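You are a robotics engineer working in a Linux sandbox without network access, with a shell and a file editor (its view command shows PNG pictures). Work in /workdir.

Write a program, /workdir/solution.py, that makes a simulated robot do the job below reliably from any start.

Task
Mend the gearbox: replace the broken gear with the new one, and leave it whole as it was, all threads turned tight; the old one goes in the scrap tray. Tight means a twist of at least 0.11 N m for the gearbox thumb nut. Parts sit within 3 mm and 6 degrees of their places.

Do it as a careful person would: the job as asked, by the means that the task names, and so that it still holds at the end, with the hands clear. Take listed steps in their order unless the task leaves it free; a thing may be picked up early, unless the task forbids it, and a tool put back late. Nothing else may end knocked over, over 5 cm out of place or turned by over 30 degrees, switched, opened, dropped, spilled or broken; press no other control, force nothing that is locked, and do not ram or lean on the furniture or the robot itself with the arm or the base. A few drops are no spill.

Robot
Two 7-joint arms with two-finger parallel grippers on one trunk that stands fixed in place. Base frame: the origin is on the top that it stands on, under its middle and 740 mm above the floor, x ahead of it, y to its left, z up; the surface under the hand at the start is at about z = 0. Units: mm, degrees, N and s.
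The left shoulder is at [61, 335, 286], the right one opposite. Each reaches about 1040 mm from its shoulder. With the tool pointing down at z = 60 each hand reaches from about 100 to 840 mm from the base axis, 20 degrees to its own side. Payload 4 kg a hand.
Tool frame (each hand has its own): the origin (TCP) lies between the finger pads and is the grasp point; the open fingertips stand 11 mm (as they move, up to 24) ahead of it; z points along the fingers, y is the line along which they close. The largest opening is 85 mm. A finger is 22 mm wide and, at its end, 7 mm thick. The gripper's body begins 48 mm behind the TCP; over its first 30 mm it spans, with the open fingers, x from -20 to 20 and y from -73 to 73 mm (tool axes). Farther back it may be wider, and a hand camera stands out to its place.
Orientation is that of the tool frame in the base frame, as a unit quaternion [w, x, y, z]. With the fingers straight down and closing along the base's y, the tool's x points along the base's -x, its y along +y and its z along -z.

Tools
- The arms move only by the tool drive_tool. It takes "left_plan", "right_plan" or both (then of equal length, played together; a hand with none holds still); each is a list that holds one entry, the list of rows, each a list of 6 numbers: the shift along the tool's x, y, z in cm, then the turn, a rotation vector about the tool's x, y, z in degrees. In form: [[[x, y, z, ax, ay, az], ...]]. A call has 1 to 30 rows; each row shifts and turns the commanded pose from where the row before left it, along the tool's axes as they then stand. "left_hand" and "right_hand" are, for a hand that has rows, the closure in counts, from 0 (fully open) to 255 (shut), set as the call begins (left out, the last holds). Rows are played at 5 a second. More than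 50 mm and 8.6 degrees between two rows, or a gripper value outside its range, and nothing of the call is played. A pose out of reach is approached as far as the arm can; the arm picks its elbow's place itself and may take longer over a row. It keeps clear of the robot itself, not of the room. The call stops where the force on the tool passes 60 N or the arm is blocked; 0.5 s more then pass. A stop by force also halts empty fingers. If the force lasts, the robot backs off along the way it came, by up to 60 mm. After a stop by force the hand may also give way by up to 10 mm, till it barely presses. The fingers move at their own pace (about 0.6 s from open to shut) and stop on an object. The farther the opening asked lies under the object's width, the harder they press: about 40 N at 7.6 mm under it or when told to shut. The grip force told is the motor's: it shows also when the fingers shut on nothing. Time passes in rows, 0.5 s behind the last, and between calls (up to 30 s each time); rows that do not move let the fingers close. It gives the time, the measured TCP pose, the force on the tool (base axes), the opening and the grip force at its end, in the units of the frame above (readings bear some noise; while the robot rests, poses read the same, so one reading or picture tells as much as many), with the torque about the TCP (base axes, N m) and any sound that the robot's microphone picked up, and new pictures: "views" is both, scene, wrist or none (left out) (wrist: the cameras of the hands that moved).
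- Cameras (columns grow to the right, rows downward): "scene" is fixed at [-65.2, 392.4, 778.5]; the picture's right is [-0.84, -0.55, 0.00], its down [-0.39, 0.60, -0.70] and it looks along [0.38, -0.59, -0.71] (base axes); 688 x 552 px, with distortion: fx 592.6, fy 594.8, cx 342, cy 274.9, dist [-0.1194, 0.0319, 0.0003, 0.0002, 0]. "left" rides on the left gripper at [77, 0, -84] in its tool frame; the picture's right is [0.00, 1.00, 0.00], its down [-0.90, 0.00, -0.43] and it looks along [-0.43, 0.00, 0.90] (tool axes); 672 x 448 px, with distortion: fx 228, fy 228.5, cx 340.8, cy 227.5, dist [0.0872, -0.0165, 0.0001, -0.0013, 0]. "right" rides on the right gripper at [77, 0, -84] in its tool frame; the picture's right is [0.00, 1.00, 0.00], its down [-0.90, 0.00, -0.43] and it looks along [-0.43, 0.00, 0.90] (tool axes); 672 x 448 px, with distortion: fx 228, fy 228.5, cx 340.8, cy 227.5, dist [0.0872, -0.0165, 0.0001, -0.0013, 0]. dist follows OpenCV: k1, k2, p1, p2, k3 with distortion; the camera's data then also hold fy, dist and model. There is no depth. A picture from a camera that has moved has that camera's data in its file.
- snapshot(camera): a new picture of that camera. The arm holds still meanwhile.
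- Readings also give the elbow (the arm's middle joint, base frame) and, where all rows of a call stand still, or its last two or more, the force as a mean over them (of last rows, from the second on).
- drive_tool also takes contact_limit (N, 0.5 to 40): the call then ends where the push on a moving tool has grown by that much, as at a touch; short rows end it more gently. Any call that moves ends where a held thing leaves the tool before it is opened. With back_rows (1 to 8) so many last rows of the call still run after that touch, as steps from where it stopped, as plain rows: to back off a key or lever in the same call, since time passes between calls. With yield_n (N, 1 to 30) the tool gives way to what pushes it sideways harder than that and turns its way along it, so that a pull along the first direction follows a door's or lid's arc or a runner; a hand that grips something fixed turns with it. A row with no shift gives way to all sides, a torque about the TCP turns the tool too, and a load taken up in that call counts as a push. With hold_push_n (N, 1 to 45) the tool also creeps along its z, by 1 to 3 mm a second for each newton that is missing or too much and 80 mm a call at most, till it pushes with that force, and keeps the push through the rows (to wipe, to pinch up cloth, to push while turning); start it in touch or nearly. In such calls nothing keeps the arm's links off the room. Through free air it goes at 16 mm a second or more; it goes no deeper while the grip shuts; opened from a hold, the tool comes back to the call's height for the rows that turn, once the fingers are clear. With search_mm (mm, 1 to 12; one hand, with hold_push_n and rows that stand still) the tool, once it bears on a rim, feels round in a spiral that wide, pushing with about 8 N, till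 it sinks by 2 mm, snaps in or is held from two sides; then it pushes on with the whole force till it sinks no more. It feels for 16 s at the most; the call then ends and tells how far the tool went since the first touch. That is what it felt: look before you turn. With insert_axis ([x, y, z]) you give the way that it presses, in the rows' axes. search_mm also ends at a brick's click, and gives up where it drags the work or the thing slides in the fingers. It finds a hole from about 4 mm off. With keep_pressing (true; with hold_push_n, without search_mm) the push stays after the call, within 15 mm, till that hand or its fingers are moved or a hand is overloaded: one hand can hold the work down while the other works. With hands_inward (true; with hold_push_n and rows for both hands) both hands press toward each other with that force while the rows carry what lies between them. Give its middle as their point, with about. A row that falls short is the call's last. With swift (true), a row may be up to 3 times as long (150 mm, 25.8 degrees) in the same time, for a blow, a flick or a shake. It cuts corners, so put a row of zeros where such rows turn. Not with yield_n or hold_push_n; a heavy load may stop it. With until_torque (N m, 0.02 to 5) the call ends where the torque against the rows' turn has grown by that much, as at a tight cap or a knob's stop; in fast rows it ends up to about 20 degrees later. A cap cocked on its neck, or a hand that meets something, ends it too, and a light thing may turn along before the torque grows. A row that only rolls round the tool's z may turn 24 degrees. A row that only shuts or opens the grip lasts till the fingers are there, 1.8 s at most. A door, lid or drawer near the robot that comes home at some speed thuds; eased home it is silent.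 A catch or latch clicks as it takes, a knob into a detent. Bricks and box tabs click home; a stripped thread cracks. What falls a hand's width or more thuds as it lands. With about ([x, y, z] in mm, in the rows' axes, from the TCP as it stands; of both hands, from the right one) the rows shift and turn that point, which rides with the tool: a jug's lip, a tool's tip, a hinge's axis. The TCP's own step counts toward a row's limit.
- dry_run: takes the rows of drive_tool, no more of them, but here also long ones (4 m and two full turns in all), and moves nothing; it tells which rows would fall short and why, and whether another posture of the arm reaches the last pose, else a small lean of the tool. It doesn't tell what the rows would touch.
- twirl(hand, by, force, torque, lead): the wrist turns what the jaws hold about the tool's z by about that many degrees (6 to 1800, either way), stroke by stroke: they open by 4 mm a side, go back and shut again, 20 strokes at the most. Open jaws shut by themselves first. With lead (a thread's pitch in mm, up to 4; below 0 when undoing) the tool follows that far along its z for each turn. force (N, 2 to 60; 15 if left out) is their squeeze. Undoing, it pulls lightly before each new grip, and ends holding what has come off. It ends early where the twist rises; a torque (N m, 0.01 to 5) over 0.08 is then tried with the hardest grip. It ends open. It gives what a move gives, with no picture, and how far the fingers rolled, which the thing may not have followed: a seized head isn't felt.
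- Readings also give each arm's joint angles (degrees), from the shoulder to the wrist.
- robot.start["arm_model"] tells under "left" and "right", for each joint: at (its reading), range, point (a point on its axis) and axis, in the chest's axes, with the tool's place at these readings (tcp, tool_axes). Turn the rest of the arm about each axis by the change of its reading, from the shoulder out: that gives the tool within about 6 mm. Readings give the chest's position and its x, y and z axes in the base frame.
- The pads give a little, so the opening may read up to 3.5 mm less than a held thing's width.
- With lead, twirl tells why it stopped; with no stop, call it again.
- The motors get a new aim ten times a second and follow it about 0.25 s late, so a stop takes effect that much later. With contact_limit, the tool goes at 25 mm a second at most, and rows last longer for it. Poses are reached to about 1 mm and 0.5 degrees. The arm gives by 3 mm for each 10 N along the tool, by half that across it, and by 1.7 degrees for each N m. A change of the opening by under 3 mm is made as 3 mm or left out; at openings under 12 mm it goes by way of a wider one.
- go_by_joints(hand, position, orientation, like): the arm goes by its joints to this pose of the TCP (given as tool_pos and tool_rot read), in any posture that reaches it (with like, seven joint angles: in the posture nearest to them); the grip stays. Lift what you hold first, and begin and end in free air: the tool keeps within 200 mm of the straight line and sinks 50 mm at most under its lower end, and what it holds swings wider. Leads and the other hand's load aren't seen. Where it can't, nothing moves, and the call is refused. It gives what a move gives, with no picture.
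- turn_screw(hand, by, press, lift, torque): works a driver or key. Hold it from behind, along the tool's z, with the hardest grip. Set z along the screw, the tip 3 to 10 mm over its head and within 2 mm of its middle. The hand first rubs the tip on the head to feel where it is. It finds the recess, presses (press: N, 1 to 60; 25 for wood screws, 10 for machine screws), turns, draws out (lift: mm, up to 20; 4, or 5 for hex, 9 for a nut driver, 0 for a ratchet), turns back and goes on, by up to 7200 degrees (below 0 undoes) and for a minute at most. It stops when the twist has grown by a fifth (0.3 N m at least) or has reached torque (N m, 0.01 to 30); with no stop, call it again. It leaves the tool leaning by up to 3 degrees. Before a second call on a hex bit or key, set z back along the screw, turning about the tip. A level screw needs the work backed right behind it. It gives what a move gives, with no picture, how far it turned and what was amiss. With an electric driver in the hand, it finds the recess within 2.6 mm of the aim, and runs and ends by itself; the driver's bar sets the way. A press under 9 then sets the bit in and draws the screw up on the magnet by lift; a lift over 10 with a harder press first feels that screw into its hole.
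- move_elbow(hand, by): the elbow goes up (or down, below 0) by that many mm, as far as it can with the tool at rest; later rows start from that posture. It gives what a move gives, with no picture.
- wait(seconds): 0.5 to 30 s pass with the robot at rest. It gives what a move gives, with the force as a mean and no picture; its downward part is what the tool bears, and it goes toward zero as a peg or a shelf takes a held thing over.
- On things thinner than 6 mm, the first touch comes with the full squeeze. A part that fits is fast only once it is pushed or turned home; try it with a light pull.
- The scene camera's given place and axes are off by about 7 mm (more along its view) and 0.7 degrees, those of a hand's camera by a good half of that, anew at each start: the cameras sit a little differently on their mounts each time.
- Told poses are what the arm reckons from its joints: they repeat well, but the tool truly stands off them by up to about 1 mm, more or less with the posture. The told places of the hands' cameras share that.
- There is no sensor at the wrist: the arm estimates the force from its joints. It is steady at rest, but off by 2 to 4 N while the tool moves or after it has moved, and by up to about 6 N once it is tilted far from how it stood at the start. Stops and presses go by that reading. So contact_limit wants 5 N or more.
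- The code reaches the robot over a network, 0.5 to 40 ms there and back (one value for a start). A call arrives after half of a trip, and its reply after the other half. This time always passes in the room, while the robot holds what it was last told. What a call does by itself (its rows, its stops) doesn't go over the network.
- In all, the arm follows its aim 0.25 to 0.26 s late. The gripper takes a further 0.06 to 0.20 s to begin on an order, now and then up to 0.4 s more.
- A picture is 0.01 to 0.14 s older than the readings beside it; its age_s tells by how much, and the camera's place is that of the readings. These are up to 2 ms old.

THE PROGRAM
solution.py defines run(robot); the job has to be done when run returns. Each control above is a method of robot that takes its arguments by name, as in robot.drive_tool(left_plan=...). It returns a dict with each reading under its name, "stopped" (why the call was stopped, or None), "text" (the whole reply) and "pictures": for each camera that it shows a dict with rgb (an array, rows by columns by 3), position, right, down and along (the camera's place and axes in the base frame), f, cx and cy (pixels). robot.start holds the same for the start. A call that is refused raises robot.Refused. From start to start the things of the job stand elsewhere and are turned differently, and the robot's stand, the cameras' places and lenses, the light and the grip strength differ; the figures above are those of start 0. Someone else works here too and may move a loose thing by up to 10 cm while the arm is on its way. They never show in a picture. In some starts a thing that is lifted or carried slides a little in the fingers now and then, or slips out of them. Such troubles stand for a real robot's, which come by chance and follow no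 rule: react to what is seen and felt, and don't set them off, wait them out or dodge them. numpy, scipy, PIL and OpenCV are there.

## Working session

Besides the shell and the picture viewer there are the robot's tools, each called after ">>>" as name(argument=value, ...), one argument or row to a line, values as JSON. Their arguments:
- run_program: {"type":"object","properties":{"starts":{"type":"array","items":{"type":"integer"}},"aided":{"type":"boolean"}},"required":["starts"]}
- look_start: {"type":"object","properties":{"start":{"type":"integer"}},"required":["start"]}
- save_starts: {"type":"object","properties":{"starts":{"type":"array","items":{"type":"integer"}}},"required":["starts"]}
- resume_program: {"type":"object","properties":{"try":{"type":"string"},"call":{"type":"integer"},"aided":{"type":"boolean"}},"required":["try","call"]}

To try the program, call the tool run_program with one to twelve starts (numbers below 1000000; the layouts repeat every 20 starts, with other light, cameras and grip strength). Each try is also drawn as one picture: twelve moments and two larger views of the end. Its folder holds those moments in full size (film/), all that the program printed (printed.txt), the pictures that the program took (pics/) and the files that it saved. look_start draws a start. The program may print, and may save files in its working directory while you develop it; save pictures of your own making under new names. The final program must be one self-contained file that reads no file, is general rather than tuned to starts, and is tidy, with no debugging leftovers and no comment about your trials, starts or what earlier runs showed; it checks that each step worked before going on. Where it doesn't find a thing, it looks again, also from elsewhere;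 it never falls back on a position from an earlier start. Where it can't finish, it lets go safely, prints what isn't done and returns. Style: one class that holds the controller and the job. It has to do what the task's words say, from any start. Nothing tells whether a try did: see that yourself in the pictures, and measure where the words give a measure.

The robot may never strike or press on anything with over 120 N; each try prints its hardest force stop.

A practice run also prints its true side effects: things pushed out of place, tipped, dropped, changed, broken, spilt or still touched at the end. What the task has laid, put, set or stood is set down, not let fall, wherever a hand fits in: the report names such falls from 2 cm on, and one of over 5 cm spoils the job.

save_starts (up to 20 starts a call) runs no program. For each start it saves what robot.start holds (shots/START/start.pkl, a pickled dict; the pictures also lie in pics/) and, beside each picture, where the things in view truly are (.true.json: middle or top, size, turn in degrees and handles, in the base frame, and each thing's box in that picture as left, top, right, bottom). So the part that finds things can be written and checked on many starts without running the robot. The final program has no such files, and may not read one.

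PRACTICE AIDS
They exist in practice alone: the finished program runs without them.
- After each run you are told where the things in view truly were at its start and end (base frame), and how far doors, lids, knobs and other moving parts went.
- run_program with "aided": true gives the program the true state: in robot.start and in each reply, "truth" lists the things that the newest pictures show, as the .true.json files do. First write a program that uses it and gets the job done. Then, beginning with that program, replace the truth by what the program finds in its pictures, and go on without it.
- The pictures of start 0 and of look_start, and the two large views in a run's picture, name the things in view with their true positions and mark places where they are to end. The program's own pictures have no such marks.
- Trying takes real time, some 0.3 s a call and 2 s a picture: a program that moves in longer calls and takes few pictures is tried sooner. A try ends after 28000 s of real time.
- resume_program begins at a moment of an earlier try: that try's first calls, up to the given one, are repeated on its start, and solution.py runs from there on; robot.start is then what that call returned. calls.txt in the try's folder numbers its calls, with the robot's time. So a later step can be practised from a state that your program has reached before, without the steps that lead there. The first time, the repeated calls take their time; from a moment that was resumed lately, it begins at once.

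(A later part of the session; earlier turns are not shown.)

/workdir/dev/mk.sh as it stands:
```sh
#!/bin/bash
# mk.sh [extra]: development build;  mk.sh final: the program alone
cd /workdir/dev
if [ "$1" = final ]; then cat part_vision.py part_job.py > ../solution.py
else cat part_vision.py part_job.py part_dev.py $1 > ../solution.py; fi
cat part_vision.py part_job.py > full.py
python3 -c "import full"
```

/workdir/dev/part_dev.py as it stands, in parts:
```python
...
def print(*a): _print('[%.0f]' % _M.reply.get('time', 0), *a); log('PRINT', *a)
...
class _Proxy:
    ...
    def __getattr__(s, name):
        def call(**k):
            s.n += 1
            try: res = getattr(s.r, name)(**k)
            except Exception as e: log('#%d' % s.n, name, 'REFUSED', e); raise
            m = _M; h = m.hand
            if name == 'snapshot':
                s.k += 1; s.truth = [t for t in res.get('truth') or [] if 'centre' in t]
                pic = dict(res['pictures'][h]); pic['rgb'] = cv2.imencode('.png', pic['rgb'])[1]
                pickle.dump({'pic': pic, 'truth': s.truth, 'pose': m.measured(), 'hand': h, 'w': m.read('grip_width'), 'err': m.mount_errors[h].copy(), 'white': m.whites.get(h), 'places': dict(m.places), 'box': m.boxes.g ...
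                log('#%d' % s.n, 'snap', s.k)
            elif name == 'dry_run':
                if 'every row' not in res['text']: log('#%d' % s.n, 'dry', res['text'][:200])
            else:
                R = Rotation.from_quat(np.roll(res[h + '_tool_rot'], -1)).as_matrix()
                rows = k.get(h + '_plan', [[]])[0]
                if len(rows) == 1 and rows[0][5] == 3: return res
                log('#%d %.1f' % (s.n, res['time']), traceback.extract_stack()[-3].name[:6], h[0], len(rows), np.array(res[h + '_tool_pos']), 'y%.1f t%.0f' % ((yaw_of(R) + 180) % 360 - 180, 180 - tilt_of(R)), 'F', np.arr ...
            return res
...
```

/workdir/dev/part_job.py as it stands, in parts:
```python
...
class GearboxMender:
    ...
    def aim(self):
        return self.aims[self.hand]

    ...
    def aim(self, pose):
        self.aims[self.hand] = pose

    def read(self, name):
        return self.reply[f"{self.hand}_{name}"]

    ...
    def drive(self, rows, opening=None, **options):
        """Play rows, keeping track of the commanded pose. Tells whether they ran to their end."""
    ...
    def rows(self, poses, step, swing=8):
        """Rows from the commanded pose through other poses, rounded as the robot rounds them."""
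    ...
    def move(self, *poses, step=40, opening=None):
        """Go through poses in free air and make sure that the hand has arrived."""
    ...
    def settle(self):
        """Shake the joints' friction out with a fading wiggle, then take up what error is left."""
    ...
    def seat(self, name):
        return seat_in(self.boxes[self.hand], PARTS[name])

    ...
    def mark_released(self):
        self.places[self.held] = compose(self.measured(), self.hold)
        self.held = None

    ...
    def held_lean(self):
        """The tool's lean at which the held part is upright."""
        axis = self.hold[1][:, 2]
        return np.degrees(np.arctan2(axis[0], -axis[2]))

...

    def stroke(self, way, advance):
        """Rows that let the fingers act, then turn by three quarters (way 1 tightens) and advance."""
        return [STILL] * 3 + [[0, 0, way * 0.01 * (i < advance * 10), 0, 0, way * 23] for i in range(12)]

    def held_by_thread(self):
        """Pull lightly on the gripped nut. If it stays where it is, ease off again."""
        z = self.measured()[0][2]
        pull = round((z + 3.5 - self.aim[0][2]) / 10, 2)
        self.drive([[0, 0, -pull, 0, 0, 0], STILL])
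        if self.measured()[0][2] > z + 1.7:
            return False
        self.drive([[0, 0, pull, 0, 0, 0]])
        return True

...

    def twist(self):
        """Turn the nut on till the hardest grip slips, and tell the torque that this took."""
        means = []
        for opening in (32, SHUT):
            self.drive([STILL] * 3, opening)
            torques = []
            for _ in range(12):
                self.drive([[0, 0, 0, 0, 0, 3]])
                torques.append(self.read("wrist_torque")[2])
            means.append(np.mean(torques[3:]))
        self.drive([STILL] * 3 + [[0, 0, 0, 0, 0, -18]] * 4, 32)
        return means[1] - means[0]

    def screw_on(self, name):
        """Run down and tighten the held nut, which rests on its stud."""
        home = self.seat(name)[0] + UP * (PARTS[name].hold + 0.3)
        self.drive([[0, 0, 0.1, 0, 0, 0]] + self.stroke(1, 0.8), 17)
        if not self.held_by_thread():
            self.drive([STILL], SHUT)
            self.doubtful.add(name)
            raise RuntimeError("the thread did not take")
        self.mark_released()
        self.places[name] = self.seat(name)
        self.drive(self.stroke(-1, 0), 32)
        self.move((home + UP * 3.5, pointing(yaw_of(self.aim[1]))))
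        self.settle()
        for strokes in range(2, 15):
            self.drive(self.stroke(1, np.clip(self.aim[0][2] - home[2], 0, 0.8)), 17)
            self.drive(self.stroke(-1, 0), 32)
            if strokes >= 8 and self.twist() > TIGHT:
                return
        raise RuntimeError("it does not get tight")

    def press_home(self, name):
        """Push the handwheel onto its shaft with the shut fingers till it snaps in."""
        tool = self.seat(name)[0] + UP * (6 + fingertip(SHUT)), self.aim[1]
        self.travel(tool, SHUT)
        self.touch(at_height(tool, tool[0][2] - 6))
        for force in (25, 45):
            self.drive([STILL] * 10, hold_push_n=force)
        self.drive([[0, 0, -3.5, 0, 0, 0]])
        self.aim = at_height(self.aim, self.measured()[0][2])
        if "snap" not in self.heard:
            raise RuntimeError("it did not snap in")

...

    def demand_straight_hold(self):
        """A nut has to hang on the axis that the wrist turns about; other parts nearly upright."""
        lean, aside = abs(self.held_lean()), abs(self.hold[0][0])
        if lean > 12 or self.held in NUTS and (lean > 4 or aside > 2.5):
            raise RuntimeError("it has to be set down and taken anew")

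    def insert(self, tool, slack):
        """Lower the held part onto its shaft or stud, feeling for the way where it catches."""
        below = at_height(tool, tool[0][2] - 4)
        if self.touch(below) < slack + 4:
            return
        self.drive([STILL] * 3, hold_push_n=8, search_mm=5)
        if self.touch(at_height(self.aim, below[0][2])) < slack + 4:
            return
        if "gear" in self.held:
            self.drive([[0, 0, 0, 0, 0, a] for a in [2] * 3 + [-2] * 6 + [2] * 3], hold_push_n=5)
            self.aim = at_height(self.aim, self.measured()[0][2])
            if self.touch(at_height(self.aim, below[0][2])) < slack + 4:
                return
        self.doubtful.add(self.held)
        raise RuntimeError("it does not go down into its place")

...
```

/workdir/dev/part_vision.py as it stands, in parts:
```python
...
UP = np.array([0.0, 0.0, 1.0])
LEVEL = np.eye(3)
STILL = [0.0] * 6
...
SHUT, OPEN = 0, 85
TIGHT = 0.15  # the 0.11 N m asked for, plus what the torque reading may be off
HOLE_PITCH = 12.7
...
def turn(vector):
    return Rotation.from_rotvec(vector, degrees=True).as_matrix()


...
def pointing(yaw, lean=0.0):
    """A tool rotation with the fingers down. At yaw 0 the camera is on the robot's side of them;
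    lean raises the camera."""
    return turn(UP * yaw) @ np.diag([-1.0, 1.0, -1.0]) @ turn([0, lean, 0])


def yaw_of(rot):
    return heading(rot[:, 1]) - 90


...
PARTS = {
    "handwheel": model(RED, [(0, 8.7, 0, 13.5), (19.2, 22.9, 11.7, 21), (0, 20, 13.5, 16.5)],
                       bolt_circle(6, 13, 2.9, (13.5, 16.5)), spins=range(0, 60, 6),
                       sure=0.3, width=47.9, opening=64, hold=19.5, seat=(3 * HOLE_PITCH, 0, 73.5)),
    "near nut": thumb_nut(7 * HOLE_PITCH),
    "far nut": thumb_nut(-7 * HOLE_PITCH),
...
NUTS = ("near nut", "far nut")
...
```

```bash
cd /workdir; python3 - <<'EOF'
import re
p='dev/part_job.py'; s=open(p).read()
old=s[s.index('    def stroke(self'):s.index('    def held_by_thread')]
new='''    def stroke(self, way, advance, axis=0.0):
        """Rows that let the fingers act, then turn by three quarters (way 1 tightens) and advance.
        axis is where the nut is along the tool's x."""
        x, y, _ = np.round((LEVEL - turn(UP * way * 23))[:, 0] * axis / 10, 2).tolist()
        return [STILL] * 3 + [[x, y, way * 0.01 * (i < advance * 10), 0, 0, way * 23] for i in range(12)]

'''
s=s.replace(old,new)
old=s[s.index('    def twist(self'):s.index('    def press_home')]
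new='''    def twist(self):
        """Turn the nut on with the hardest grip and tell the torque that this takes. The reading
        drifts as the arm moves, so it is compared with the one just after letting go."""
        drops = []
        for _ in range(10):
            self.drive([STILL] * 3 + [[0, 0, 0, 0, 0, 6]] * 2, SHUT)
            wound = self.read("wrist_torque")[2]
            self.drive([STILL], 32)
            drops.append(wound - self.read("wrist_torque")[2])
        self.drive([[0, 0, 0, 0, 0, -20]] * 6)
        return np.mean(drops)

    def screw_on(self, name):
        """Run down and tighten the held nut, which rests on its stud."""
        home, axis = self.seat(name)[0] + UP * (PARTS[name].hold + 0.3), self.hold[0][0]
        self.drive([[0, 0, 0.1, 0, 0, 0]] + self.stroke(1, 0.8, axis), 17)
        if not self.held_by_thread():
            self.drive([STILL], SHUT)
            self.doubtful.add(name)
            raise RuntimeError("the thread did not take")
        self.mark_released()
        self.places[name] = self.seat(name)
        self.drive(self.stroke(-1, 0, axis), 32)
        self.move((home + UP * 3.5, pointing(yaw_of(self.aim[1]))))
        self.settle()
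        for strokes in range(2, 15):
            self.drive(self.stroke(1, np.clip(self.aim[0][2] - home[2], 0, 0.8)), 17)
            self.drive(self.stroke(-1, 0), 32)
            twist = self.twist() if strokes >= 9 else 0
            if twist > TIGHT:
                print(f"{name}: tight at {twist:.2f} N m")
                return
        raise RuntimeError("it does not get tight")

'''
s=s.replace(old,new)
old=s[s.index('    def demand_straight_hold'):s.index('    def insert')]
new='''    def demand_straight_hold(self):
        """A nut has to hang straight and well between the pads; other parts nearly upright."""
        lean, aside = abs(self.held_lean()), abs(self.hold[0][0])
        if lean > 12 or self.held in NUTS and (lean > 4 or aside > 6):
            raise RuntimeError("it has to be set down and taken anew")

'''
s=s.replace(old,new)
open(p,'w').write(s)
p='dev/part_vision.py'; s=open(p).read()
s=s.replace("TIGHT = 0.15 ","TIGHT = 0.14 ")
open(p,'w').write(s)
p='dev/part_dev.py'; s=open(p).read()
s=s.replace("if len(rows) == 1 and rows[0][5] == 3: return res","if traceback.extract_stack()[-3].name == 'twist': return res")
open(p,'w').write(s)
EOF
dev/mk.sh; grep -h "grasped\|close" runs/015_start*/printed.txt | grep -o "w [0-9.]* [0-9.]*" | awk '{print int($3)}' | sort -n | uniq -c
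```

```text
(no output)
```

>>> run_program(
  starts=[21,23,24,25,27,28,30,31,32,33,34,35],
  aided=true,
)

```text
start 21: the program ran to its end; ended at 873 s after 498 calls; force stops 0; side effects: none; picture: runs/027_start21/film.png
truly, at the start (base frame, mm): steel pinion middle [338.0, 38.0, 49.0], turned -90.0 degrees; new gear middle [127.0, -64.0, 18.0], turned -155.0 degrees; yellow gear middle [338.0, -38.0, 40.0], turned -90.0 degrees; green top plate middle [338.0, 0.0, 55.0], turned -90.0 degrees; gearbox thumb nut middle [338.0, 89.0, 66.0], turned -90.0 degrees; gearbox thumb nut middle [338.0, -89.0, 66.0], turned -90.0 degrees; red handwheel middle [338.0, 38.0, 74.0], turned -90.0 degrees; broken gear middle [338.0, 0.0, 40.0], turned -90.0 degrees; scrap tray top [186.0, -215.0, 4.0], turned -57.0 degrees; leaflet middle [546.0, 13.0, 133.0], turned -95.0 degrees; brass pole middle [428.0, 299.0, 47.0], turned -90.0 degrees; brass pole middle [428.0, 337.0, 47.0], turned -90.0 degrees; white horse middle [358.0, 344.0, 22.0], turned -97.0 degrees; brass pole middle [428.0, 375.0, 47.0], turned -90.0 degrees; white horse middle [303.0, 340.0, 22.0], turned -87.0 degrees; pole block middle [428.0, 375.0, 7.0], turned -90.0 degrees
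truly, at the end (base frame, mm): steel pinion middle [338.0, 38.0, 49.0], turned -90.0 degrees; new gear middle [338.0, 0.0, 40.0], turned -155.0 degrees; yellow gear middle [338.0, -38.0, 40.0], turned -89.0 degrees; green top plate middle [338.0, 0.0, 55.0], turned -90.0 degrees; gearbox thumb nut middle [338.0, 89.0, 66.0], turned -68.0 degrees; gearbox thumb nut middle [338.0, -89.0, 66.0], turned -54.0 degrees; red handwheel middle [338.0, 38.0, 74.0], turned -89.0 degrees; broken gear middle [185.0, -213.0, 22.0], turned -90.0 degrees; scrap tray top [186.0, -215.0, 4.0], turned -57.0 degrees; brass pole middle [428.0, 451.0, 47.0], turned -90.0 degrees; brass pole middle [428.0, 413.0, 47.0], turned -90.0 degrees; leaflet middle [577.0, 590.0, 133.0], turned -90.0 degrees; brass pole middle [428.0, 375.0, 47.0], turned -90.0 degrees; brass pole middle [428.0, 337.0, 47.0], turned -90.0 degrees; white horse middle [353.0, 444.0, 22.0], turned -86.0 degrees; brass pole middle [428.0, 299.0, 47.0], turned -90.0 degrees
[661] far nut: tight at 0.17 N m
[825] near nut: tight at 0.24 N m
[865] The gearbox is mended and the broken gear is in the scrap tray.

start 23: the program ran to its end; ended at 864 s after 500 calls; force stops 0; side effects: none; picture: runs/027_start23/film.png
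truly, at the start (base frame, mm): new gear middle [112.0, 13.0, 18.0], turned 110.0 degrees; yellow gear middle [288.0, -38.0, 40.0], turned -90.0 degrees; green top plate middle [288.0, 0.0, 55.0], turned -90.0 degrees; gearbox thumb nut middle [288.0, 89.0, 66.0], turned -90.0 degrees; gearbox thumb nut middle [288.0, -89.0, 66.0], turned -90.0 degrees; red handwheel middle [288.0, 38.0, 74.0], turned -90.0 degrees; broken gear middle [288.0, 0.0, 40.0], turned -90.0 degrees; scrap tray top [190.0, -240.0, 4.0], turned 16.0 degrees; leaflet middle [518.0, -71.0, 133.0], turned -86.0 degrees; brass pole middle [378.0, 299.0, 47.0], turned -90.0 degrees; brass pole middle [378.0, 337.0, 47.0], turned -90.0 degrees; brass pole middle [378.0, 375.0, 47.0], turned -90.0 degrees; white horse middle [308.0, 345.0, 22.0], turned -97.0 degrees; pole block middle [378.0, 375.0, 7.0], turned -90.0 degrees; brass pole middle [378.0, 413.0, 47.0], turned -90.0 degrees; white horse middle [253.0, 340.0, 22.0], turned -87.0 degrees
truly, at the end (base frame, mm): steel pinion middle [288.0, 38.0, 49.0], turned -95.0 degrees; new gear middle [288.0, 0.0, 40.0], turned 110.0 degrees; yellow gear middle [288.0, -38.0, 40.0], turned -90.0 degrees; green top plate middle [288.0, 0.0, 55.0], turned -90.0 degrees; gearbox thumb nut middle [288.0, 89.0, 66.0], turned -101.0 degrees; gearbox thumb nut middle [288.0, -89.0, 66.0], turned -50.0 degrees; red handwheel middle [288.0, 38.0, 74.0], turned -90.0 degrees; broken gear middle [190.0, -241.0, 22.0], turned -90.0 degrees; scrap tray top [190.0, -240.0, 4.0], turned 16.0 degrees; brass pole middle [378.0, 451.0, 47.0], turned -90.0 degrees; pole block middle [378.0, 375.0, 7.0], turned -90.0 degrees; white horse middle [303.0, 445.0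, 22.0], turned -86.0 degrees
[657] far nut: tight at 0.23 N m
[815] near nut: tight at 0.23 N m
[856] The gearbox is mended and the broken gear is in the scrap tray.

start 24: the program ran to its end; ended at 964 s after 597 calls; force stops 0; side effects: none; picture: runs/027_start24/film.png
truly, at the start (base frame, mm): new gear middle [280.0, 198.0, 18.0], turned 179.0 degrees; yellow gear middle [388.0, -88.0, 40.0], turned -90.0 degrees; green top plate middle [388.0, -50.0, 55.0], turned -90.0 degrees; gearbox thumb nut middle [388.0, 39.0, 66.0], turned -90.0 degrees; gearbox thumb nut middle [388.0, -139.0, 66.0], turned -90.0 degrees; red handwheel middle [388.0, -12.0, 74.0], turned -90.0 degrees; broken gear middle [388.0, -50.0, 40.0], turned -90.0 degrees; scrap tray top [187.0, -115.0, 4.0], turned -98.0 degrees; brass pole middle [478.0, 249.0, 47.0], turned -90.0 degrees; brass pole middle [478.0, 287.0, 47.0], turned -90.0 degrees; white horse middle [408.0, 294.0, 22.0], turned -97.0 degrees; brass pole middle [478.0, 325.0, 47.0], turned -90.0 degrees; white horse middle [353.0, 289.0, 22.0], turned -87.0 degrees; leaflet middle [583.0, -64.0, 133.0], turned -78.0 degrees; brass pole middle [478.0, 363.0, 47.0], turned -90.0 degrees; pole block middle [478.0, 325.0, 7.0], turned -90.0 degrees
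truly, at the end (base frame, mm): new gear middle [388.0, -50.0, 40.0], turned 179.0 degrees; yellow gear middle [388.0, -88.0, 40.0], turned -90.0 degrees; green top plate middle [388.0, -51.0, 55.0], turned -90.0 degrees; gearbox thumb nut middle [388.0, 39.0, 66.0], turned -107.0 degrees; gearbox thumb nut middle [388.0, -139.0, 66.0], turned -39.0 degrees; red handwheel middle [388.0, -12.0, 74.0], turned -91.0 degrees; broken gear middle [187.0, -115.0, 22.0], turned -91.0 degrees; scrap tray top [187.0, -115.0, 4.0], turned -98.0 degrees; leaflet middle [627.0, 540.0, 133.0], turned -90.0 degrees; brass pole middle [478.0, 363.0, 47.0], turned -90.0 degrees; brass pole middle [478.0, 325.0, 47.0], turned -90.0 degrees; brass pole middle [478.0, 287.0, 47.0], turned -90.0 degrees; pole block middle [478.0, 325.0, 7.0], turned -90.0 degrees; white horse middle [408.0, 294.0, 22.0], turned -97.0 degrees; brass pole middle [478.0, 249.0, 47.0], turned -90.0 degrees; white horse middle [353.0, 289.0, 22.0], turned -87.0 degrees
[510] far nut: the thread did not take
[548] far nut: it slipped out of the fingers
[587] far nut: the thread did not take
[759] far nut: tight at 0.21 N m
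[770] near nut: it is no longer where it was
[918] near nut: tight at 0.26 N m
[956] The gearbox is mended and the broken gear is in the scrap tray.

start 25: the program ran to its end; ended at 865 s after 497 calls; force stops 0; side effects: none; picture: runs/027_start25/film.png
truly, at the start (base frame, mm): new gear middle [177.0, -116.0, 18.0], turned -29.0 degrees; yellow gear middle [388.0, -88.0, 40.0], turned -90.0 degrees; green top plate middle [388.0, -50.0, 55.0], turned -90.0 degrees; gearbox thumb nut middle [388.0, 39.0, 66.0], turned -90.0 degrees; gearbox thumb nut middle [388.0, -139.0, 66.0], turned -90.0 degrees; red handwheel middle [388.0, -12.0, 74.0], turned -90.0 degrees; broken gear middle [388.0, -50.0, 40.0], turned -90.0 degrees; scrap tray top [280.0, -268.0, 4.0], turned -166.0 degrees; leaflet middle [569.0, -159.0, 133.0], turned -89.0 degrees; scrap tray middle [280.0, -268.0, 12.0], turned -166.0 degrees; brass pole middle [478.0, 249.0, 47.0], turned -90.0 degrees; white horse middle [353.0, 289.0, 22.0], turned -87.0 degrees; brass pole middle [478.0, 287.0, 47.0], turned -90.0 degrees; white horse middle [408.0, 294.0, 22.0], turned -97.0 degrees; white horse middle [295.0, 315.0, 22.0], turned -95.0 degrees; brass pole middle [478.0, 325.0, 47.0], turned -90.0 degrees
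truly, at the end (base frame, mm): steel pinion middle [388.0, -12.0, 49.0], turned -87.0 degrees; new gear middle [388.0, -50.0, 40.0], turned -29.0 degrees; yellow gear middle [388.0, -88.0, 40.0], turned -89.0 degrees; green top plate middle [388.0, -50.0, 55.0], turned -90.0 degrees; gearbox thumb nut middle [388.0, 39.0, 66.0], turned -63.0 degrees; gearbox thumb nut middle [388.0, -139.0, 66.0], turned -44.0 degrees; red handwheel middle [388.0, -12.0, 74.0], turned -90.0 degrees; broken gear middle [279.0, -269.0, 22.0], turned -90.0 degrees; scrap tray top [280.0, -268.0, 4.0], turned -166.0 degrees; leaflet middle [569.0, -159.0, 133.0], turned -89.0 degrees; scrap tray middle [280.0, -268.0, 12.0], turned -166.0 degrees
[664] far nut: tight at 0.17 N m
[818] near nut: tight at 0.22 N m
[857] The gearbox is mended and the broken gear is in the scrap tray.

start 27: the program ran to its end; ended at 826 s after 499 calls; force stops 0; side effects: none; picture: runs/027_start27/film.png
truly, at the start (base frame, mm): new gear middle [288.0, 241.0, 18.0], turned -128.0 degrees; yellow gear middle [338.0, -38.0, 40.0], turned -90.0 degrees; green top plate middle [338.0, 0.0, 55.0], turned -90.0 degrees; gearbox thumb nut middle [338.0, 89.0, 66.0], turned -90.0 degrees; gearbox thumb nut middle [338.0, -89.0, 66.0], turned -90.0 degrees; red handwheel middle [338.0, 38.0, 74.0], turned -90.0 degrees; broken gear middle [338.0, 0.0, 40.0], turned -90.0 degrees; scrap tray top [309.0, -220.0, 4.0], turned 63.0 degrees; leaflet middle [534.0, -7.0, 133.0], turned -93.0 degrees; scrap tray middle [309.0, -220.0, 12.0], turned 63.0 degrees; brass pole middle [428.0, 299.0, 47.0], turned -90.0 degrees; brass pole middle [428.0, 337.0, 47.0], turned -90.0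 degrees; white horse middle [358.0, 344.0, 22.0], turned -97.0 degrees; white horse middle [303.0, 340.0, 22.0], turned -87.0 degrees; brass pole middle [428.0, 375.0, 47.0], turned -90.0 degrees; white horse middle [245.0, 365.0, 22.0], turned -95.0 degrees
truly, at the end (base frame, mm): new gear middle [338.0, 0.0, 40.0], turned -128.0 degrees; yellow gear middle [338.0, -38.0, 40.0], turned -90.0 degrees; green top plate middle [338.0, 0.0, 55.0], turned -90.0 degrees; gearbox thumb nut middle [338.0, 89.0, 66.0], turned -69.0 degrees; gearbox thumb nut middle [338.0, -89.0, 66.0], turned -52.0 degrees; red handwheel middle [338.0, 38.0, 74.0], turned -91.0 degrees; broken gear middle [309.0, -218.0, 22.0], turned -90.0 degrees; scrap tray top [309.0, -220.0, 4.0], turned 63.0 degrees; brass pole middle [428.0, 451.0, 47.0], turned -90.0 degrees; brass pole middle [428.0, 413.0, 47.0], turned -90.0 degrees; leaflet middle [577.0, 590.0, 133.0], turned -90.0 degrees; brass pole middle [428.0, 375.0, 47.0], turned -90.0 degrees; brass pole middle [428.0, 337.0, 47.0], turned -90.0 degrees; white horse middle [353.0, 444.0, 22.0], turned -86.0 degrees; brass pole middle [428.0, 299.0, 47.0], turned -90.0 degrees; pole block middle [428.0, 375.0, 7.0], turned -90.0 degrees
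[618] far nut: tight at 0.22 N m
[771] near nut: tight at 0.23 N m
[782] handwheel: it is no longer where it was
[817] The gearbox is mended and the broken gear is in the scrap tray.

start 28: the program ran to its end; ended at 874 s after 498 calls; force stops 0; side effects: none; picture: runs/027_start28/film.png
truly, at the start (base frame, mm): new gear middle [275.0, 116.0, 18.0], turned -104.0 degrees; yellow gear middle [388.0, -88.0, 40.0], turned -90.0 degrees; green top plate middle [388.0, -50.0, 55.0], turned -90.0 degrees; gearbox thumb nut middle [388.0, 39.0, 66.0], turned -90.0 degrees; gearbox thumb nut middle [388.0, -139.0, 66.0], turned -90.0 degrees; red handwheel middle [388.0, -12.0, 74.0], turned -90.0 degrees; broken gear middle [388.0, -50.0, 40.0], turned -90.0 degrees; scrap tray top [245.0, -257.0, 4.0], turned -129.0 degrees; leaflet middle [590.0, -65.0, 133.0], turned -98.0 degrees; brass pole middle [478.0, 249.0, 47.0], turned -90.0 degrees; scrap tray middle [245.0, -257.0, 12.0], turned -129.0 degrees; white horse middle [353.0, 289.0, 22.0], turned -87.0 degrees; white horse middle [408.0, 294.0, 22.0], turned -97.0 degrees; brass pole middle [478.0, 287.0, 47.0], turned -90.0 degrees; white horse middle [295.0, 315.0, 22.0], turned -95.0 degrees; brass pole middle [478.0, 325.0, 47.0], turned -90.0 degrees
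truly, at the end (base frame, mm): new gear middle [388.0, -50.0, 40.0], turned -104.0 degrees; yellow gear middle [388.0, -88.0, 40.0], turned -90.0 degrees; green top plate middle [388.0, -50.0, 55.0], turned -90.0 degrees; gearbox thumb nut middle [388.0, 39.0, 66.0], turned -68.0 degrees; gearbox thumb nut middle [388.0, -139.0, 66.0], turned -54.0 degrees; red handwheel middle [388.0, -12.0, 74.0], turned -90.0 degrees; broken gear middle [243.0, -256.0, 22.0], turned -90.0 degrees; scrap tray top [245.0, -257.0, 4.0], turned -129.0 degrees; leaflet middle [627.0, 540.0, 133.0], turned -90.0 degrees; brass pole middle [478.0, 325.0, 47.0], turned -90.0 degrees; brass pole middle [478.0, 287.0, 47.0], turned -90.0 degrees; pole block middle [478.0, 325.0, 7.0], turned -90.0 degrees; white horse middle [408.0, 294.0, 22.0], turned -97.0 degrees; brass pole middle [478.0, 249.0, 47.0], turned -90.0 degrees; white horse middle [353.0, 289.0, 22.0], turned -87.0 degrees
[665] far nut: tight at 0.19 N m
[825] near nut: tight at 0.19 N m
[866] The gearbox is mended and the broken gear is in the scrap tray.

start 30: the program ran to its end; ended at 861 s after 488 calls; force stops 0; side effects: none; picture: runs/027_start30/film.png
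truly, at the start (base frame, mm): steel pinion middle [338.0, 38.0, 49.0], turned -90.0 degrees; new gear middle [388.0, 181.0, 18.0], turned 45.0 degrees; yellow gear middle [338.0, -38.0, 40.0], turned -90.0 degrees; green top plate middle [338.0, 0.0, 55.0], turned -90.0 degrees; gearbox thumb nut middle [338.0, 89.0, 66.0], turned -90.0 degrees; gearbox thumb nut middle [338.0, -89.0, 66.0], turned -90.0 degrees; red handwheel middle [338.0, 38.0, 74.0], turned -90.0 degrees; broken gear middle [338.0, 0.0, 40.0], turned -90.0 degrees; scrap tray top [339.0, -217.0, 4.0], turned -65.0 degrees; leaflet middle [569.0, 70.0, 133.0], turned -91.0 degrees; brass pole middle [428.0, 299.0, 47.0], turned -90.0 degrees; brass pole middle [428.0, 337.0, 47.0], turned -90.0 degrees; brass pole middle [428.0, 375.0, 47.0], turned -90.0 degrees; white horse middle [358.0, 344.0, 22.0], turned -97.0 degrees; pole block middle [428.0, 375.0, 7.0], turned -90.0 degrees; brass pole middle [428.0, 413.0, 47.0], turned -90.0 degrees
truly, at the end (base frame, mm): new gear middle [338.0, 0.0, 40.0], turned 45.0 degrees; yellow gear middle [338.0, -38.0, 40.0], turned -90.0 degrees; green top plate middle [338.0, 0.0, 55.0], turned -90.0 degrees; gearbox thumb nut middle [338.0, 89.0, 66.0], turned -72.0 degrees; gearbox thumb nut middle [338.0, -89.0, 66.0], turned -117.0 degrees; red handwheel middle [338.0, 38.0, 74.0], turned -90.0 degrees; broken gear middle [338.0, -218.0, 22.0], turned -90.0 degrees; scrap tray top [339.0, -217.0, 4.0], turned -65.0 degrees; brass pole middle [428.0, 451.0, 47.0], turned -90.0 degrees; brass pole middle [428.0, 413.0, 47.0], turned -90.0 degrees; leaflet middle [577.0, 590.0, 133.0], turned -90.0 degrees; brass pole middle [428.0, 375.0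, 47.0], turned -90.0 degrees; brass pole middle [428.0, 337.0, 47.0], turned -90.0 degrees; brass pole middle [428.0, 299.0, 47.0], turned -90.0 degrees; pole block middle [428.0, 375.0, 7.0], turned -90.0 degrees; white horse middle [358.0, 344.0, 22.0], turned -97.0 degrees
[652] far nut: tight at 0.21 N m
[811] near nut: tight at 0.30 N m
[851] The gearbox is mended and the broken gear is in the scrap tray.

start 31: the program ran to its end; ended at 857 s after 502 calls; force stops 0; side effects: none; picture: runs/027_start31/film.png
truly, at the start (base frame, mm): new gear middle [170.0, -26.0, 18.0], turned -112.0 degrees; yellow gear middle [288.0, -38.0, 40.0], turned -90.0 degrees; green top plate middle [288.0, 0.0, 55.0], turned -90.0 degrees; gearbox thumb nut middle [288.0, 89.0, 66.0], turned -90.0 degrees; gearbox thumb nut middle [288.0, -89.0, 66.0], turned -90.0 degrees; red handwheel middle [288.0, 38.0, 74.0], turned -90.0 degrees; broken gear middle [288.0, 0.0, 40.0], turned -90.0 degrees; scrap tray top [217.0, -211.0, 4.0], turned -105.0 degrees; leaflet middle [459.0, -119.0, 133.0], turned -94.0 degrees; brass pole middle [378.0, 299.0, 47.0], turned -90.0 degrees; brass pole middle [378.0, 337.0, 47.0], turned -90.0 degrees; brass pole middle [378.0, 375.0, 47.0], turned -90.0 degrees; white horse middle [308.0, 345.0, 22.0], turned -97.0 degrees; pole block middle [378.0, 375.0, 7.0], turned -90.0 degrees; brass pole middle [378.0, 413.0, 47.0], turned -90.0 degrees; white horse middle [253.0, 340.0, 22.0], turned -87.0 degrees
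truly, at the end (base frame, mm): steel pinion middle [288.0, 38.0, 49.0], turned -89.0 degrees; new gear middle [288.0, 0.0, 40.0], turned -112.0 degrees; yellow gear middle [288.0, -39.0, 40.0], turned -90.0 degrees; green top plate middle [288.0, -1.0, 55.0], turned -90.0 degrees; gearbox thumb nut middle [288.0, 89.0, 66.0], turned -65.0 degrees; gearbox thumb nut middle [288.0, -89.0, 66.0], turned -44.0 degrees; red handwheel middle [288.0, 38.0, 74.0], turned -90.0 degrees; broken gear middle [217.0, -213.0, 22.0], turned -89.0 degrees; scrap tray top [217.0, -211.0, 4.0], turned -105.0 degrees; leaflet middle [527.0, 590.0, 133.0], turned -90.0 degrees; brass pole middle [378.0, 451.0, 47.0], turned -90.0 degrees; brass pole middle [378.0, 413.0, 47.0], turned -90.0 degrees; brass pole middle [378.0, 375.0, 47.0], turned -90.0 degrees; brass pole middle [378.0, 337.0, 47.0], turned -90.0 degrees; brass pole middle [378.0, 299.0, 47.0], turned -90.0 degrees; pole block middle [378.0, 375.0, 7.0], turned -90.0 degrees
[374] broken gear: the hand did not get where it should
[655] far nut: tight at 0.22 N m
[809] near nut: tight at 0.20 N m
[849] The gearbox is mended and the broken gear is in the scrap tray.

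start 32: the program ran to its end; ended at 864 s after 500 calls; force stops 0; side effects: none; picture: runs/027_start32/film.png
truly, at the start (base frame, mm): steel pinion middle [288.0, 38.0, 49.0], turned -90.0 degrees; new gear middle [207.0, 180.0, 18.0], turned 103.0 degrees; yellow gear middle [288.0, -38.0, 40.0], turned -90.0 degrees; green top plate middle [288.0, 0.0, 55.0], turned -90.0 degrees; gearbox thumb nut middle [288.0, 89.0, 66.0], turned -90.0 degrees; gearbox thumb nut middle [288.0, -89.0, 66.0], turned -90.0 degrees; red handwheel middle [288.0, 38.0, 74.0], turned -90.0 degrees; broken gear middle [288.0, 0.0, 40.0], turned -90.0 degrees; leaflet middle [466.0, -23.0, 133.0], turned -101.0 degrees; brass pole middle [378.0, 299.0, 47.0], turned -90.0 degrees; brass pole middle [378.0, 337.0, 47.0], turned -90.0 degrees; brass pole middle [378.0, 375.0, 47.0], turned -90.0 degrees; white horse middle [308.0, 345.0, 22.0], turned -97.0 degrees; pole block middle [378.0, 375.0, 7.0], turned -90.0 degrees; white horse middle [253.0, 340.0, 22.0], turned -87.0 degrees; brass pole middle [378.0, 413.0, 47.0], turned -90.0 degrees
truly, at the end (base frame, mm): steel pinion middle [288.0, 38.0, 49.0], turned -89.0 degrees; new gear middle [288.0, 0.0, 40.0], turned 103.0 degrees; yellow gear middle [288.0, -39.0, 40.0], turned -90.0 degrees; green top plate middle [288.0, 0.0, 55.0], turned -90.0 degrees; gearbox thumb nut middle [288.0, 89.0, 66.0], turned -66.0 degrees; gearbox thumb nut middle [288.0, -89.0, 66.0], turned -63.0 degrees; red handwheel middle [288.0, 38.0, 74.0], turned -90.0 degrees; broken gear middle [187.0, -240.0, 22.0], turned -90.0 degrees; scrap tray top [186.0, -238.0, 4.0], turned -85.0 degrees; leaflet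 middle [527.0, 590.0, 133.0], turned -90.0 degrees; brass pole middle [378.0, 375.0, 47.0], turned -90.0 degrees; brass pole middle [378.0, 337.0, 47.0], turned -90.0 degrees; brass pole middle [378.0, 299.0, 47.0], turned -90.0 degrees; pole block middle [378.0, 375.0, 7.0], turned -90.0 degrees; white horse middle [308.0, 345.0, 22.0], turned -97.0 degrees; white horse middle [253.0, 340.0, 22.0], turned -87.0 degrees
[655] far nut: tight at 0.21 N m
[815] near nut: tight at 0.23 N m
[855] The gearbox is mended and the broken gear is in the scrap tray.

start 33: the program ran to its end; ended at 870 s after 498 calls; force stops 0; side effects: none; picture: runs/027_start33/film.png
truly, at the start (base frame, mm): steel pinion middle [338.0, 38.0, 49.0], turned -90.0 degrees; new gear middle [235.0, 100.0, 18.0], turned -13.0 degrees; yellow gear middle [338.0, -38.0, 40.0], turned -90.0 degrees; green top plate middle [338.0, 0.0, 55.0], turned -90.0 degrees; gearbox thumb nut middle [338.0, 89.0, 66.0], turned -90.0 degrees; gearbox thumb nut middle [338.0, -89.0, 66.0], turned -90.0 degrees; red handwheel middle [338.0, 38.0, 74.0], turned -90.0 degrees; broken gear middle [338.0, 0.0, 40.0], turned -90.0 degrees; scrap tray top [124.0, -157.0, 4.0], turned -104.0 degrees; brass pole middle [428.0, 299.0, 47.0], turned -90.0 degrees; brass pole middle [428.0, 337.0, 47.0], turned -90.0 degrees; leaflet middle [521.0, 42.0, 133.0], turned -97.0 degrees; brass pole middle [428.0, 375.0, 47.0], turned -90.0 degrees; white horse middle [358.0, 344.0, 22.0], turned -97.0 degrees; brass pole middle [428.0, 413.0, 47.0], turned -90.0 degrees; pole block middle [428.0, 375.0, 7.0], turned -90.0 degrees
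truly, at the end (base frame, mm): new gear middle [338.0, 0.0, 40.0], turned -13.0 degrees; yellow gear middle [338.0, -38.0, 40.0], turned -90.0 degrees; green top plate middle [339.0, 0.0, 55.0], turned -90.0 degrees; gearbox thumb nut middle [338.0, -89.0, 66.0], turned -86.0 degrees; red handwheel middle [338.0, 38.0, 74.0], turned -90.0 degrees; broken gear middle [125.0, -159.0, 22.0], turned -90.0 degrees; scrap tray top [124.0, -157.0, 4.0], turned -104.0 degrees; brass pole middle [428.0, 451.0, 47.0], turned -90.0 degrees; brass pole middle [428.0, 413.0, 47.0], turned -90.0 degrees; leaflet middle [577.0, 590.0, 133.0], turned -90.0 degrees; brass pole middle [428.0, 375.0, 47.0], turned -90.0 degrees; brass pole middle [428.0, 337.0, 47.0], turned -90.0 degrees; white horse middle [353.0, 444.0, 22.0], turned -86.0 degrees; brass pole middle [428.0, 299.0, 47.0], turned -90.0 degrees; pole block middle [428.0, 375.0, 7.0], turned -90.0 degrees; white horse middle [358.0, 344.0, 22.0], turned -97.0 degrees
[664] far nut: tight at 0.24 N m
[821] near nut: tight at 0.23 N m
[861] The gearbox is mended and the broken gear is in the scrap tray.

start 34: the program ran to its end; ended at 852 s after 487 calls; force stops 0; side effects: none; picture: runs/027_start34/film.png
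truly, at the start (base frame, mm): steel pinion middle [388.0, -62.0, 49.0], turned -90.0 degrees; new gear middle [233.0, 44.0, 18.0], turned -32.0 degrees; yellow gear middle [388.0, -138.0, 40.0], turned -90.0 degrees; green top plate middle [388.0, -100.0, 55.0], turned -90.0 degrees; gearbox thumb nut middle [388.0, -11.0, 66.0], turned -90.0 degrees; gearbox thumb nut middle [388.0, -189.0, 66.0], turned -90.0 degrees; red handwheel middle [388.0, -62.0, 74.0], turned -90.0 degrees; broken gear middle [388.0, -100.0, 40.0], turned -90.0 degrees; scrap tray top [232.0, -186.0, 4.0], turned -55.0 degrees; leaflet middle [602.0, -101.0, 133.0], turned -83.0 degrees; brass pole middle [478.0, 199.0, 47.0], turned -90.0 degrees; white horse middle [353.0, 239.0, 22.0], turned -87.0 degrees; white horse middle [408.0, 244.0, 22.0], turned -97.0 degrees; brass pole middle [478.0, 237.0, 47.0], turned -90.0 degrees; white horse middle [295.0, 265.0, 22.0], turned -95.0 degrees; brass pole middle [478.0, 275.0, 47.0], turned -90.0 degrees
truly, at the end (base frame, mm): steel pinion middle [388.0, -62.0, 49.0], turned -90.0 degrees; new gear middle [388.0, -100.0, 40.0], turned -32.0 degrees; yellow gear middle [388.0, -138.0, 40.0], turned -90.0 degrees; green top plate middle [299.0, -40.0, 5.0], turned -90.0 degrees; gearbox thumb nut middle [285.0, 124.0, 6.0], turned -150.0 degrees; gearbox thumb nut middle [328.0, -268.0, 6.0], turned -123.0 degrees; red handwheel middle [377.0, 108.0, 11.0], turned -90.0 degrees; broken gear middle [232.0, -184.0, 22.0], turned -90.0 degrees; scrap tray top [232.0, -186.0, 4.0], turned -55.0 degrees; leaflet middle [627.0, 490.0, 133.0], turned -90.0 degrees; brass pole middle [478.0, 313.0, 47.0], turned -90.0 degrees; white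 horse middle [403.0, 344.0, 22.0], turned -86.0 degrees; brass pole middle [478.0, 275.0, 47.0], turned -90.0 degrees; white horse middle [348.0, 339.0, 22.0], turned -81.0 degrees; brass pole middle [478.0, 237.0, 47.0], turned -90.0 degrees; pole block middle [478.0, 275.0, 7.0], turned -90.0 degrees
[490] top plate: something is in the fingers' way
[530] top plate: something is in the fingers' way
[570] top plate: something is in the fingers' way
[609] top plate: something is in the fingers' way
[647] top plate: something is in the fingers' way
[686] top plate: something is in the fingers' way
[724] top plate: something is in the fingers' way
[764] top plate: something is in the fingers' way
[803] top plate: something is in the fingers' way
[844] top plate: something is in the fingers' way
[844] Stopped, as too many tries with the top plate. Not done: mount top plate, mount far nut, mount near nut, mount handwheel

start 35: the program ran to its end; ended at 1098 s after 687 calls; force stops 0; side effects: none; picture: runs/027_start35/film.png
truly, at the start (base frame, mm): steel pinion middle [388.0, -62.0, 49.0], turned -90.0 degrees; new gear middle [280.0, -174.0, 18.0], turned 67.0 degrees; yellow gear middle [388.0, -138.0, 40.0], turned -90.0 degrees; green top plate middle [388.0, -100.0, 55.0], turned -90.0 degrees; gearbox thumb nut middle [388.0, -11.0, 66.0], turned -90.0 degrees; gearbox thumb nut middle [388.0, -189.0, 66.0], turned -90.0 degrees; red handwheel middle [388.0, -62.0, 74.0], turned -90.0 degrees; broken gear middle [388.0, -100.0, 40.0], turned -90.0 degrees; scrap tray top [275.0, -315.0, 4.0], turned -71.0 degrees; scrap tray middle [275.0, -315.0, 12.0], turned -71.0 degrees; brass pole middle [478.0, 199.0, 47.0], turned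 -90.0 degrees; white horse middle [353.0, 239.0, 22.0], turned -87.0 degrees; leaflet middle [586.0, -136.0, 133.0], turned -83.0 degrees; brass pole middle [478.0, 237.0, 47.0], turned -90.0 degrees; white horse middle [408.0, 244.0, 22.0], turned -97.0 degrees; white horse middle [295.0, 265.0, 22.0], turned -95.0 degrees
truly, at the end (base frame, mm): steel pinion middle [388.0, -62.0, 49.0], turned -90.0 degrees; new gear middle [388.0, -100.0, 40.0], turned 66.0 degrees; yellow gear middle [388.0, -138.0, 40.0], turned -89.0 degrees; green top plate middle [388.0, -100.0, 55.0], turned -90.0 degrees; gearbox thumb nut middle [388.0, -11.0, 66.0], turned 41.0 degrees; gearbox thumb nut middle [388.0, -189.0, 66.0], turned -56.0 degrees; red handwheel middle [388.0, -62.0, 74.0], turned -60.0 degrees; broken gear middle [274.0, -315.0, 22.0], turned -89.0 degrees; scrap tray top [275.0, -315.0, 4.0], turned -71.0 degrees; leaflet middle [627.0, 490.0, 133.0], turned -90.0 degrees; brass pole middle [478.0, 275.0, 47.0], turned -90.0 degrees; brass pole middle [478.0, 237.0, 47.0], turned -90.0 degrees; pole block middle [478.0, 275.0, 7.0], turned -90.0 degrees; white horse middle [408.0, 244.0, 22.0], turned -97.0 degrees; white horse middle [353.0, 239.0, 22.0], turned -87.0 degrees; brass pole middle [478.0, 199.0, 47.0], turned -90.0 degrees
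[434] new gear: the hand did not get where it should
[437] new gear: the hand did not get where it should
[439] new gear: the hand did not get where it should
[441] new gear: the hand did not get where it should
[443] new gear: the hand did not get where it should
[445] new gear: the hand did not get where it should
[504] yellow gear: it slipped out of the fingers
[736] far nut: tight at 0.20 N m
[754] near nut: it slipped out of the fingers
[795] near nut: it has to be set down and taken anew
[809] near nut: this hand cannot get at it
[852] near nut: it has to be set down and taken anew
[865] near nut: it did not touch down where it should
[875] near nut: this hand cannot get at it
[1049] near nut: tight at 0.24 N m
[1091] The gearbox is mended and the broken gear is in the scrap tray.
```

```bash
cd /workdir/runs/027_start34; awk '/===== strip top plate/,/===== strip yellow/' log.txt | cut -c1-190 | tail -12; awk '/===== mount top plate/,0' log.txt | cut -c1-190 | head -42
```

```text
#177 334.8 move r 9 [ 388.9 -101.    90.4] y-90.2 t0 F [-1.1 -1.6 -2.8] w 44.2  
   > free_spot top plate [300. -40.   0.] cpu 0.0
#180 335.8 move r 2 [ 389.3 -101.4  105.3] y-90.2 t0 F [-0.6 -0.4 -1. ] w 44.2  
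#181 337.7 move r 7 [299.8 -40.9  72.1] y-90.2 t0 F [-0.6 -0.6  0.2] w 44.2  
#182 342.1 touch r 21 [299.7 -40.8  23.8] y-90.2 t0 F [-0.3 -1.1  1.4] w 44.2 {'contact_limit': 7} row 19 (right hand): CONTACT; the
#183 343.0 releas r 1 [297.3 -40.9  22.6] y-90.0 t1 F [-5.7  0.1 -1.1] w 62.4 {'right_hand': 68} 
#186 344.2 move r 3 [300.  -40.7  73.1] y-90.1 t0 F [-1.8 -1.6 -0.9] w 62.4  
#187 346.9 move r 9 [299.6 -40.7 185.2] y-90.1 t0 F [-0.8 -0.7 -1.1] w 85.1 {'right_hand': 0} 
#188 snap 20
   > spot top plate 0.51 [299.1 -39.9   4.9] h89.8 t0 cpu 0.7
   > inspect top plate [299.1 -39.9   4.9] h89.8 t0 TRUE [299.0, -40.0, 5.0] y-90.0 t0 cpu 0.8
===== strip yellow gear call 188
===== mount top plate call 302
#305 483.2 move r 8 [297.7 -39.3 185.2] y-89.8 t0 F [-0.7 -1.2 -1.7] w 85.1 {'right_hand': 0} 
#306 snap 35
   > spot top plate 0.50 [299.1 -40.1   4.9] h89.8 t0 cpu 1.0
   > inspect top plate [299.1 -40.1   4.9] h89.8 t0 TRUE [299.0, -40.0, 5.0] y-90.0 t0 cpu 1.1
#309 486.3 move r 7 [298.5 -40.   72.7] y-89.8 t0 F [-0.9 -1.2  0.6] w 60.5 {'right_hand': 75} 
#310 487.6 touch r 4 [298.8 -40.   54.3] y-89.8 t0 F [-1.  -1.   1.4] w 60.5 {'contact_limit': 10} 
#311 snap 36
     fit pick_up 0.68 [299.4 -40.    4.9] h89.8 t0
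#312 490.0 touch r 8 [298.7 -39.5  32.6] y-89.8 t0 F [-1.2 -1.1  2.1] w 60.5 {'contact_limit': 10} row 8 (right hand): CONTACT; the 
PRINT top plate: something is in the fingers' way
#315 491.2 move r 3 [298.5 -39.4  73.2] y-89.8 t0 F [-1.2 -1.4 -0.8] w 60.5  
#316 495.5 move r 15 [299.1 -39.7 140.2] y14.9 t0 F [-0.5 -0.9 -0.6] w 85.1 {'right_hand': 0} 
#317 snap 37
#320 502.0 move r 29 [298.6 -39.2 140.2] y165.1 t0 F [ 0.  -1.2  0.3] w 85.1 {'right_hand': 0} 
#321 snap 38
#324 505.7 move r 15 [299.2 -39.2 140.7] y-89.7 t0 F [-1.4 -0.6 -0.6] w 85.1 {'right_hand': 0} 
#325 snap 39
   > spot top plate 0.55 [299.4 -40.1   4.7] h89.9 t0 cpu 18.6
   > inspect top plate [299.4 -40.1   4.7] h89.9 t0 TRUE [299.0, -40.0, 5.0] y-90.0 t0 cpu 19.1
#328 526.0 move r 5 [298.3 -38.8  72.3] y-89.9 t0 F [-0.1 -1.9  1.8] w 60.5 {'right_hand': 75} 
#329 527.3 touch r 4 [299.2 -39.1  54.3] y-89.9 t0 F [-0.7  0.8 -0.1] w 60.5 {'contact_limit': 10} 
#330 snap 40
     fit pick_up 0.68 [299.5 -40.1   4.8] h89.8 t0
#331 529.6 touch r 8 [298.8 -39.2  32.8] y-89.8 t0 F [-0.4 -0.7 -0.2] w 60.5 {'contact_limit': 10} row 8 (right hand): CONTACT; the 
PRINT top plate: something is in the fingers' way
#334 530.8 move r 3 [298.9 -39.4  72.7] y-89.8 t0 F [-1.4  0.5 -1.1] w 60.5  
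#335 534.4 move r 15 [299.1 -39.3 140.1] y15.5 t0 F [-1.8 -1.7 -1. ] w 85.1 {'right_hand': 0} 
#336 snap 41
#339 540.9 move r 29 [299.2 -38.9 140. ] y165.4 t0 F [-0.8 -0.1 -0.7] w 85.1 {'right_hand': 0} 
#340 snap 42
#343 544.6 move r 15 [298.6 -38.9 139.3] y-89.7 t0 F [ 0.  -0.7  0.6] w 85.1 {'right_hand': 0} 
#344 snap 43
   > spot top plate 0.55 [299.4 -40.1   4.7] h89.9 t0 cpu 20.2
   > inspect top plate [299.4 -40.1   4.7] h89.9 t0 TRUE [299.0, -40.0, 5.0] y-90.0 t0 cpu 20.7
#347 566.5 move r 5 [298.5 -39.   72.4] y-89.9 t0 F [-1.2 -1.5 -0.2] w 60.5 {'right_hand': 75} 
#348 567.8 touch r 4 [298.7 -39.5  53.7] y-89.9 t0 F [-1.3 -1.2  0. ] w 60.5 {'contact_limit': 10} 
#349 snap 44
     fit pick_up 0.68 [299.5 -40.1   4.8] h89.8 t0
#350 570.1 touch r 8 [299.1 -38.9  32.6] y-90.0 t0 F [-0.2  0.2  1.8] w 60.5 {'contact_limit': 10} row 8 (right hand): CONTACT; the 
PRINT top plate: something is in the fingers' way
#353 571.4 move r 3 [298.9 -39.3  72.8] y-90.2 t0 F [-0.6 -0.5 -1.3] w 60.5  
```

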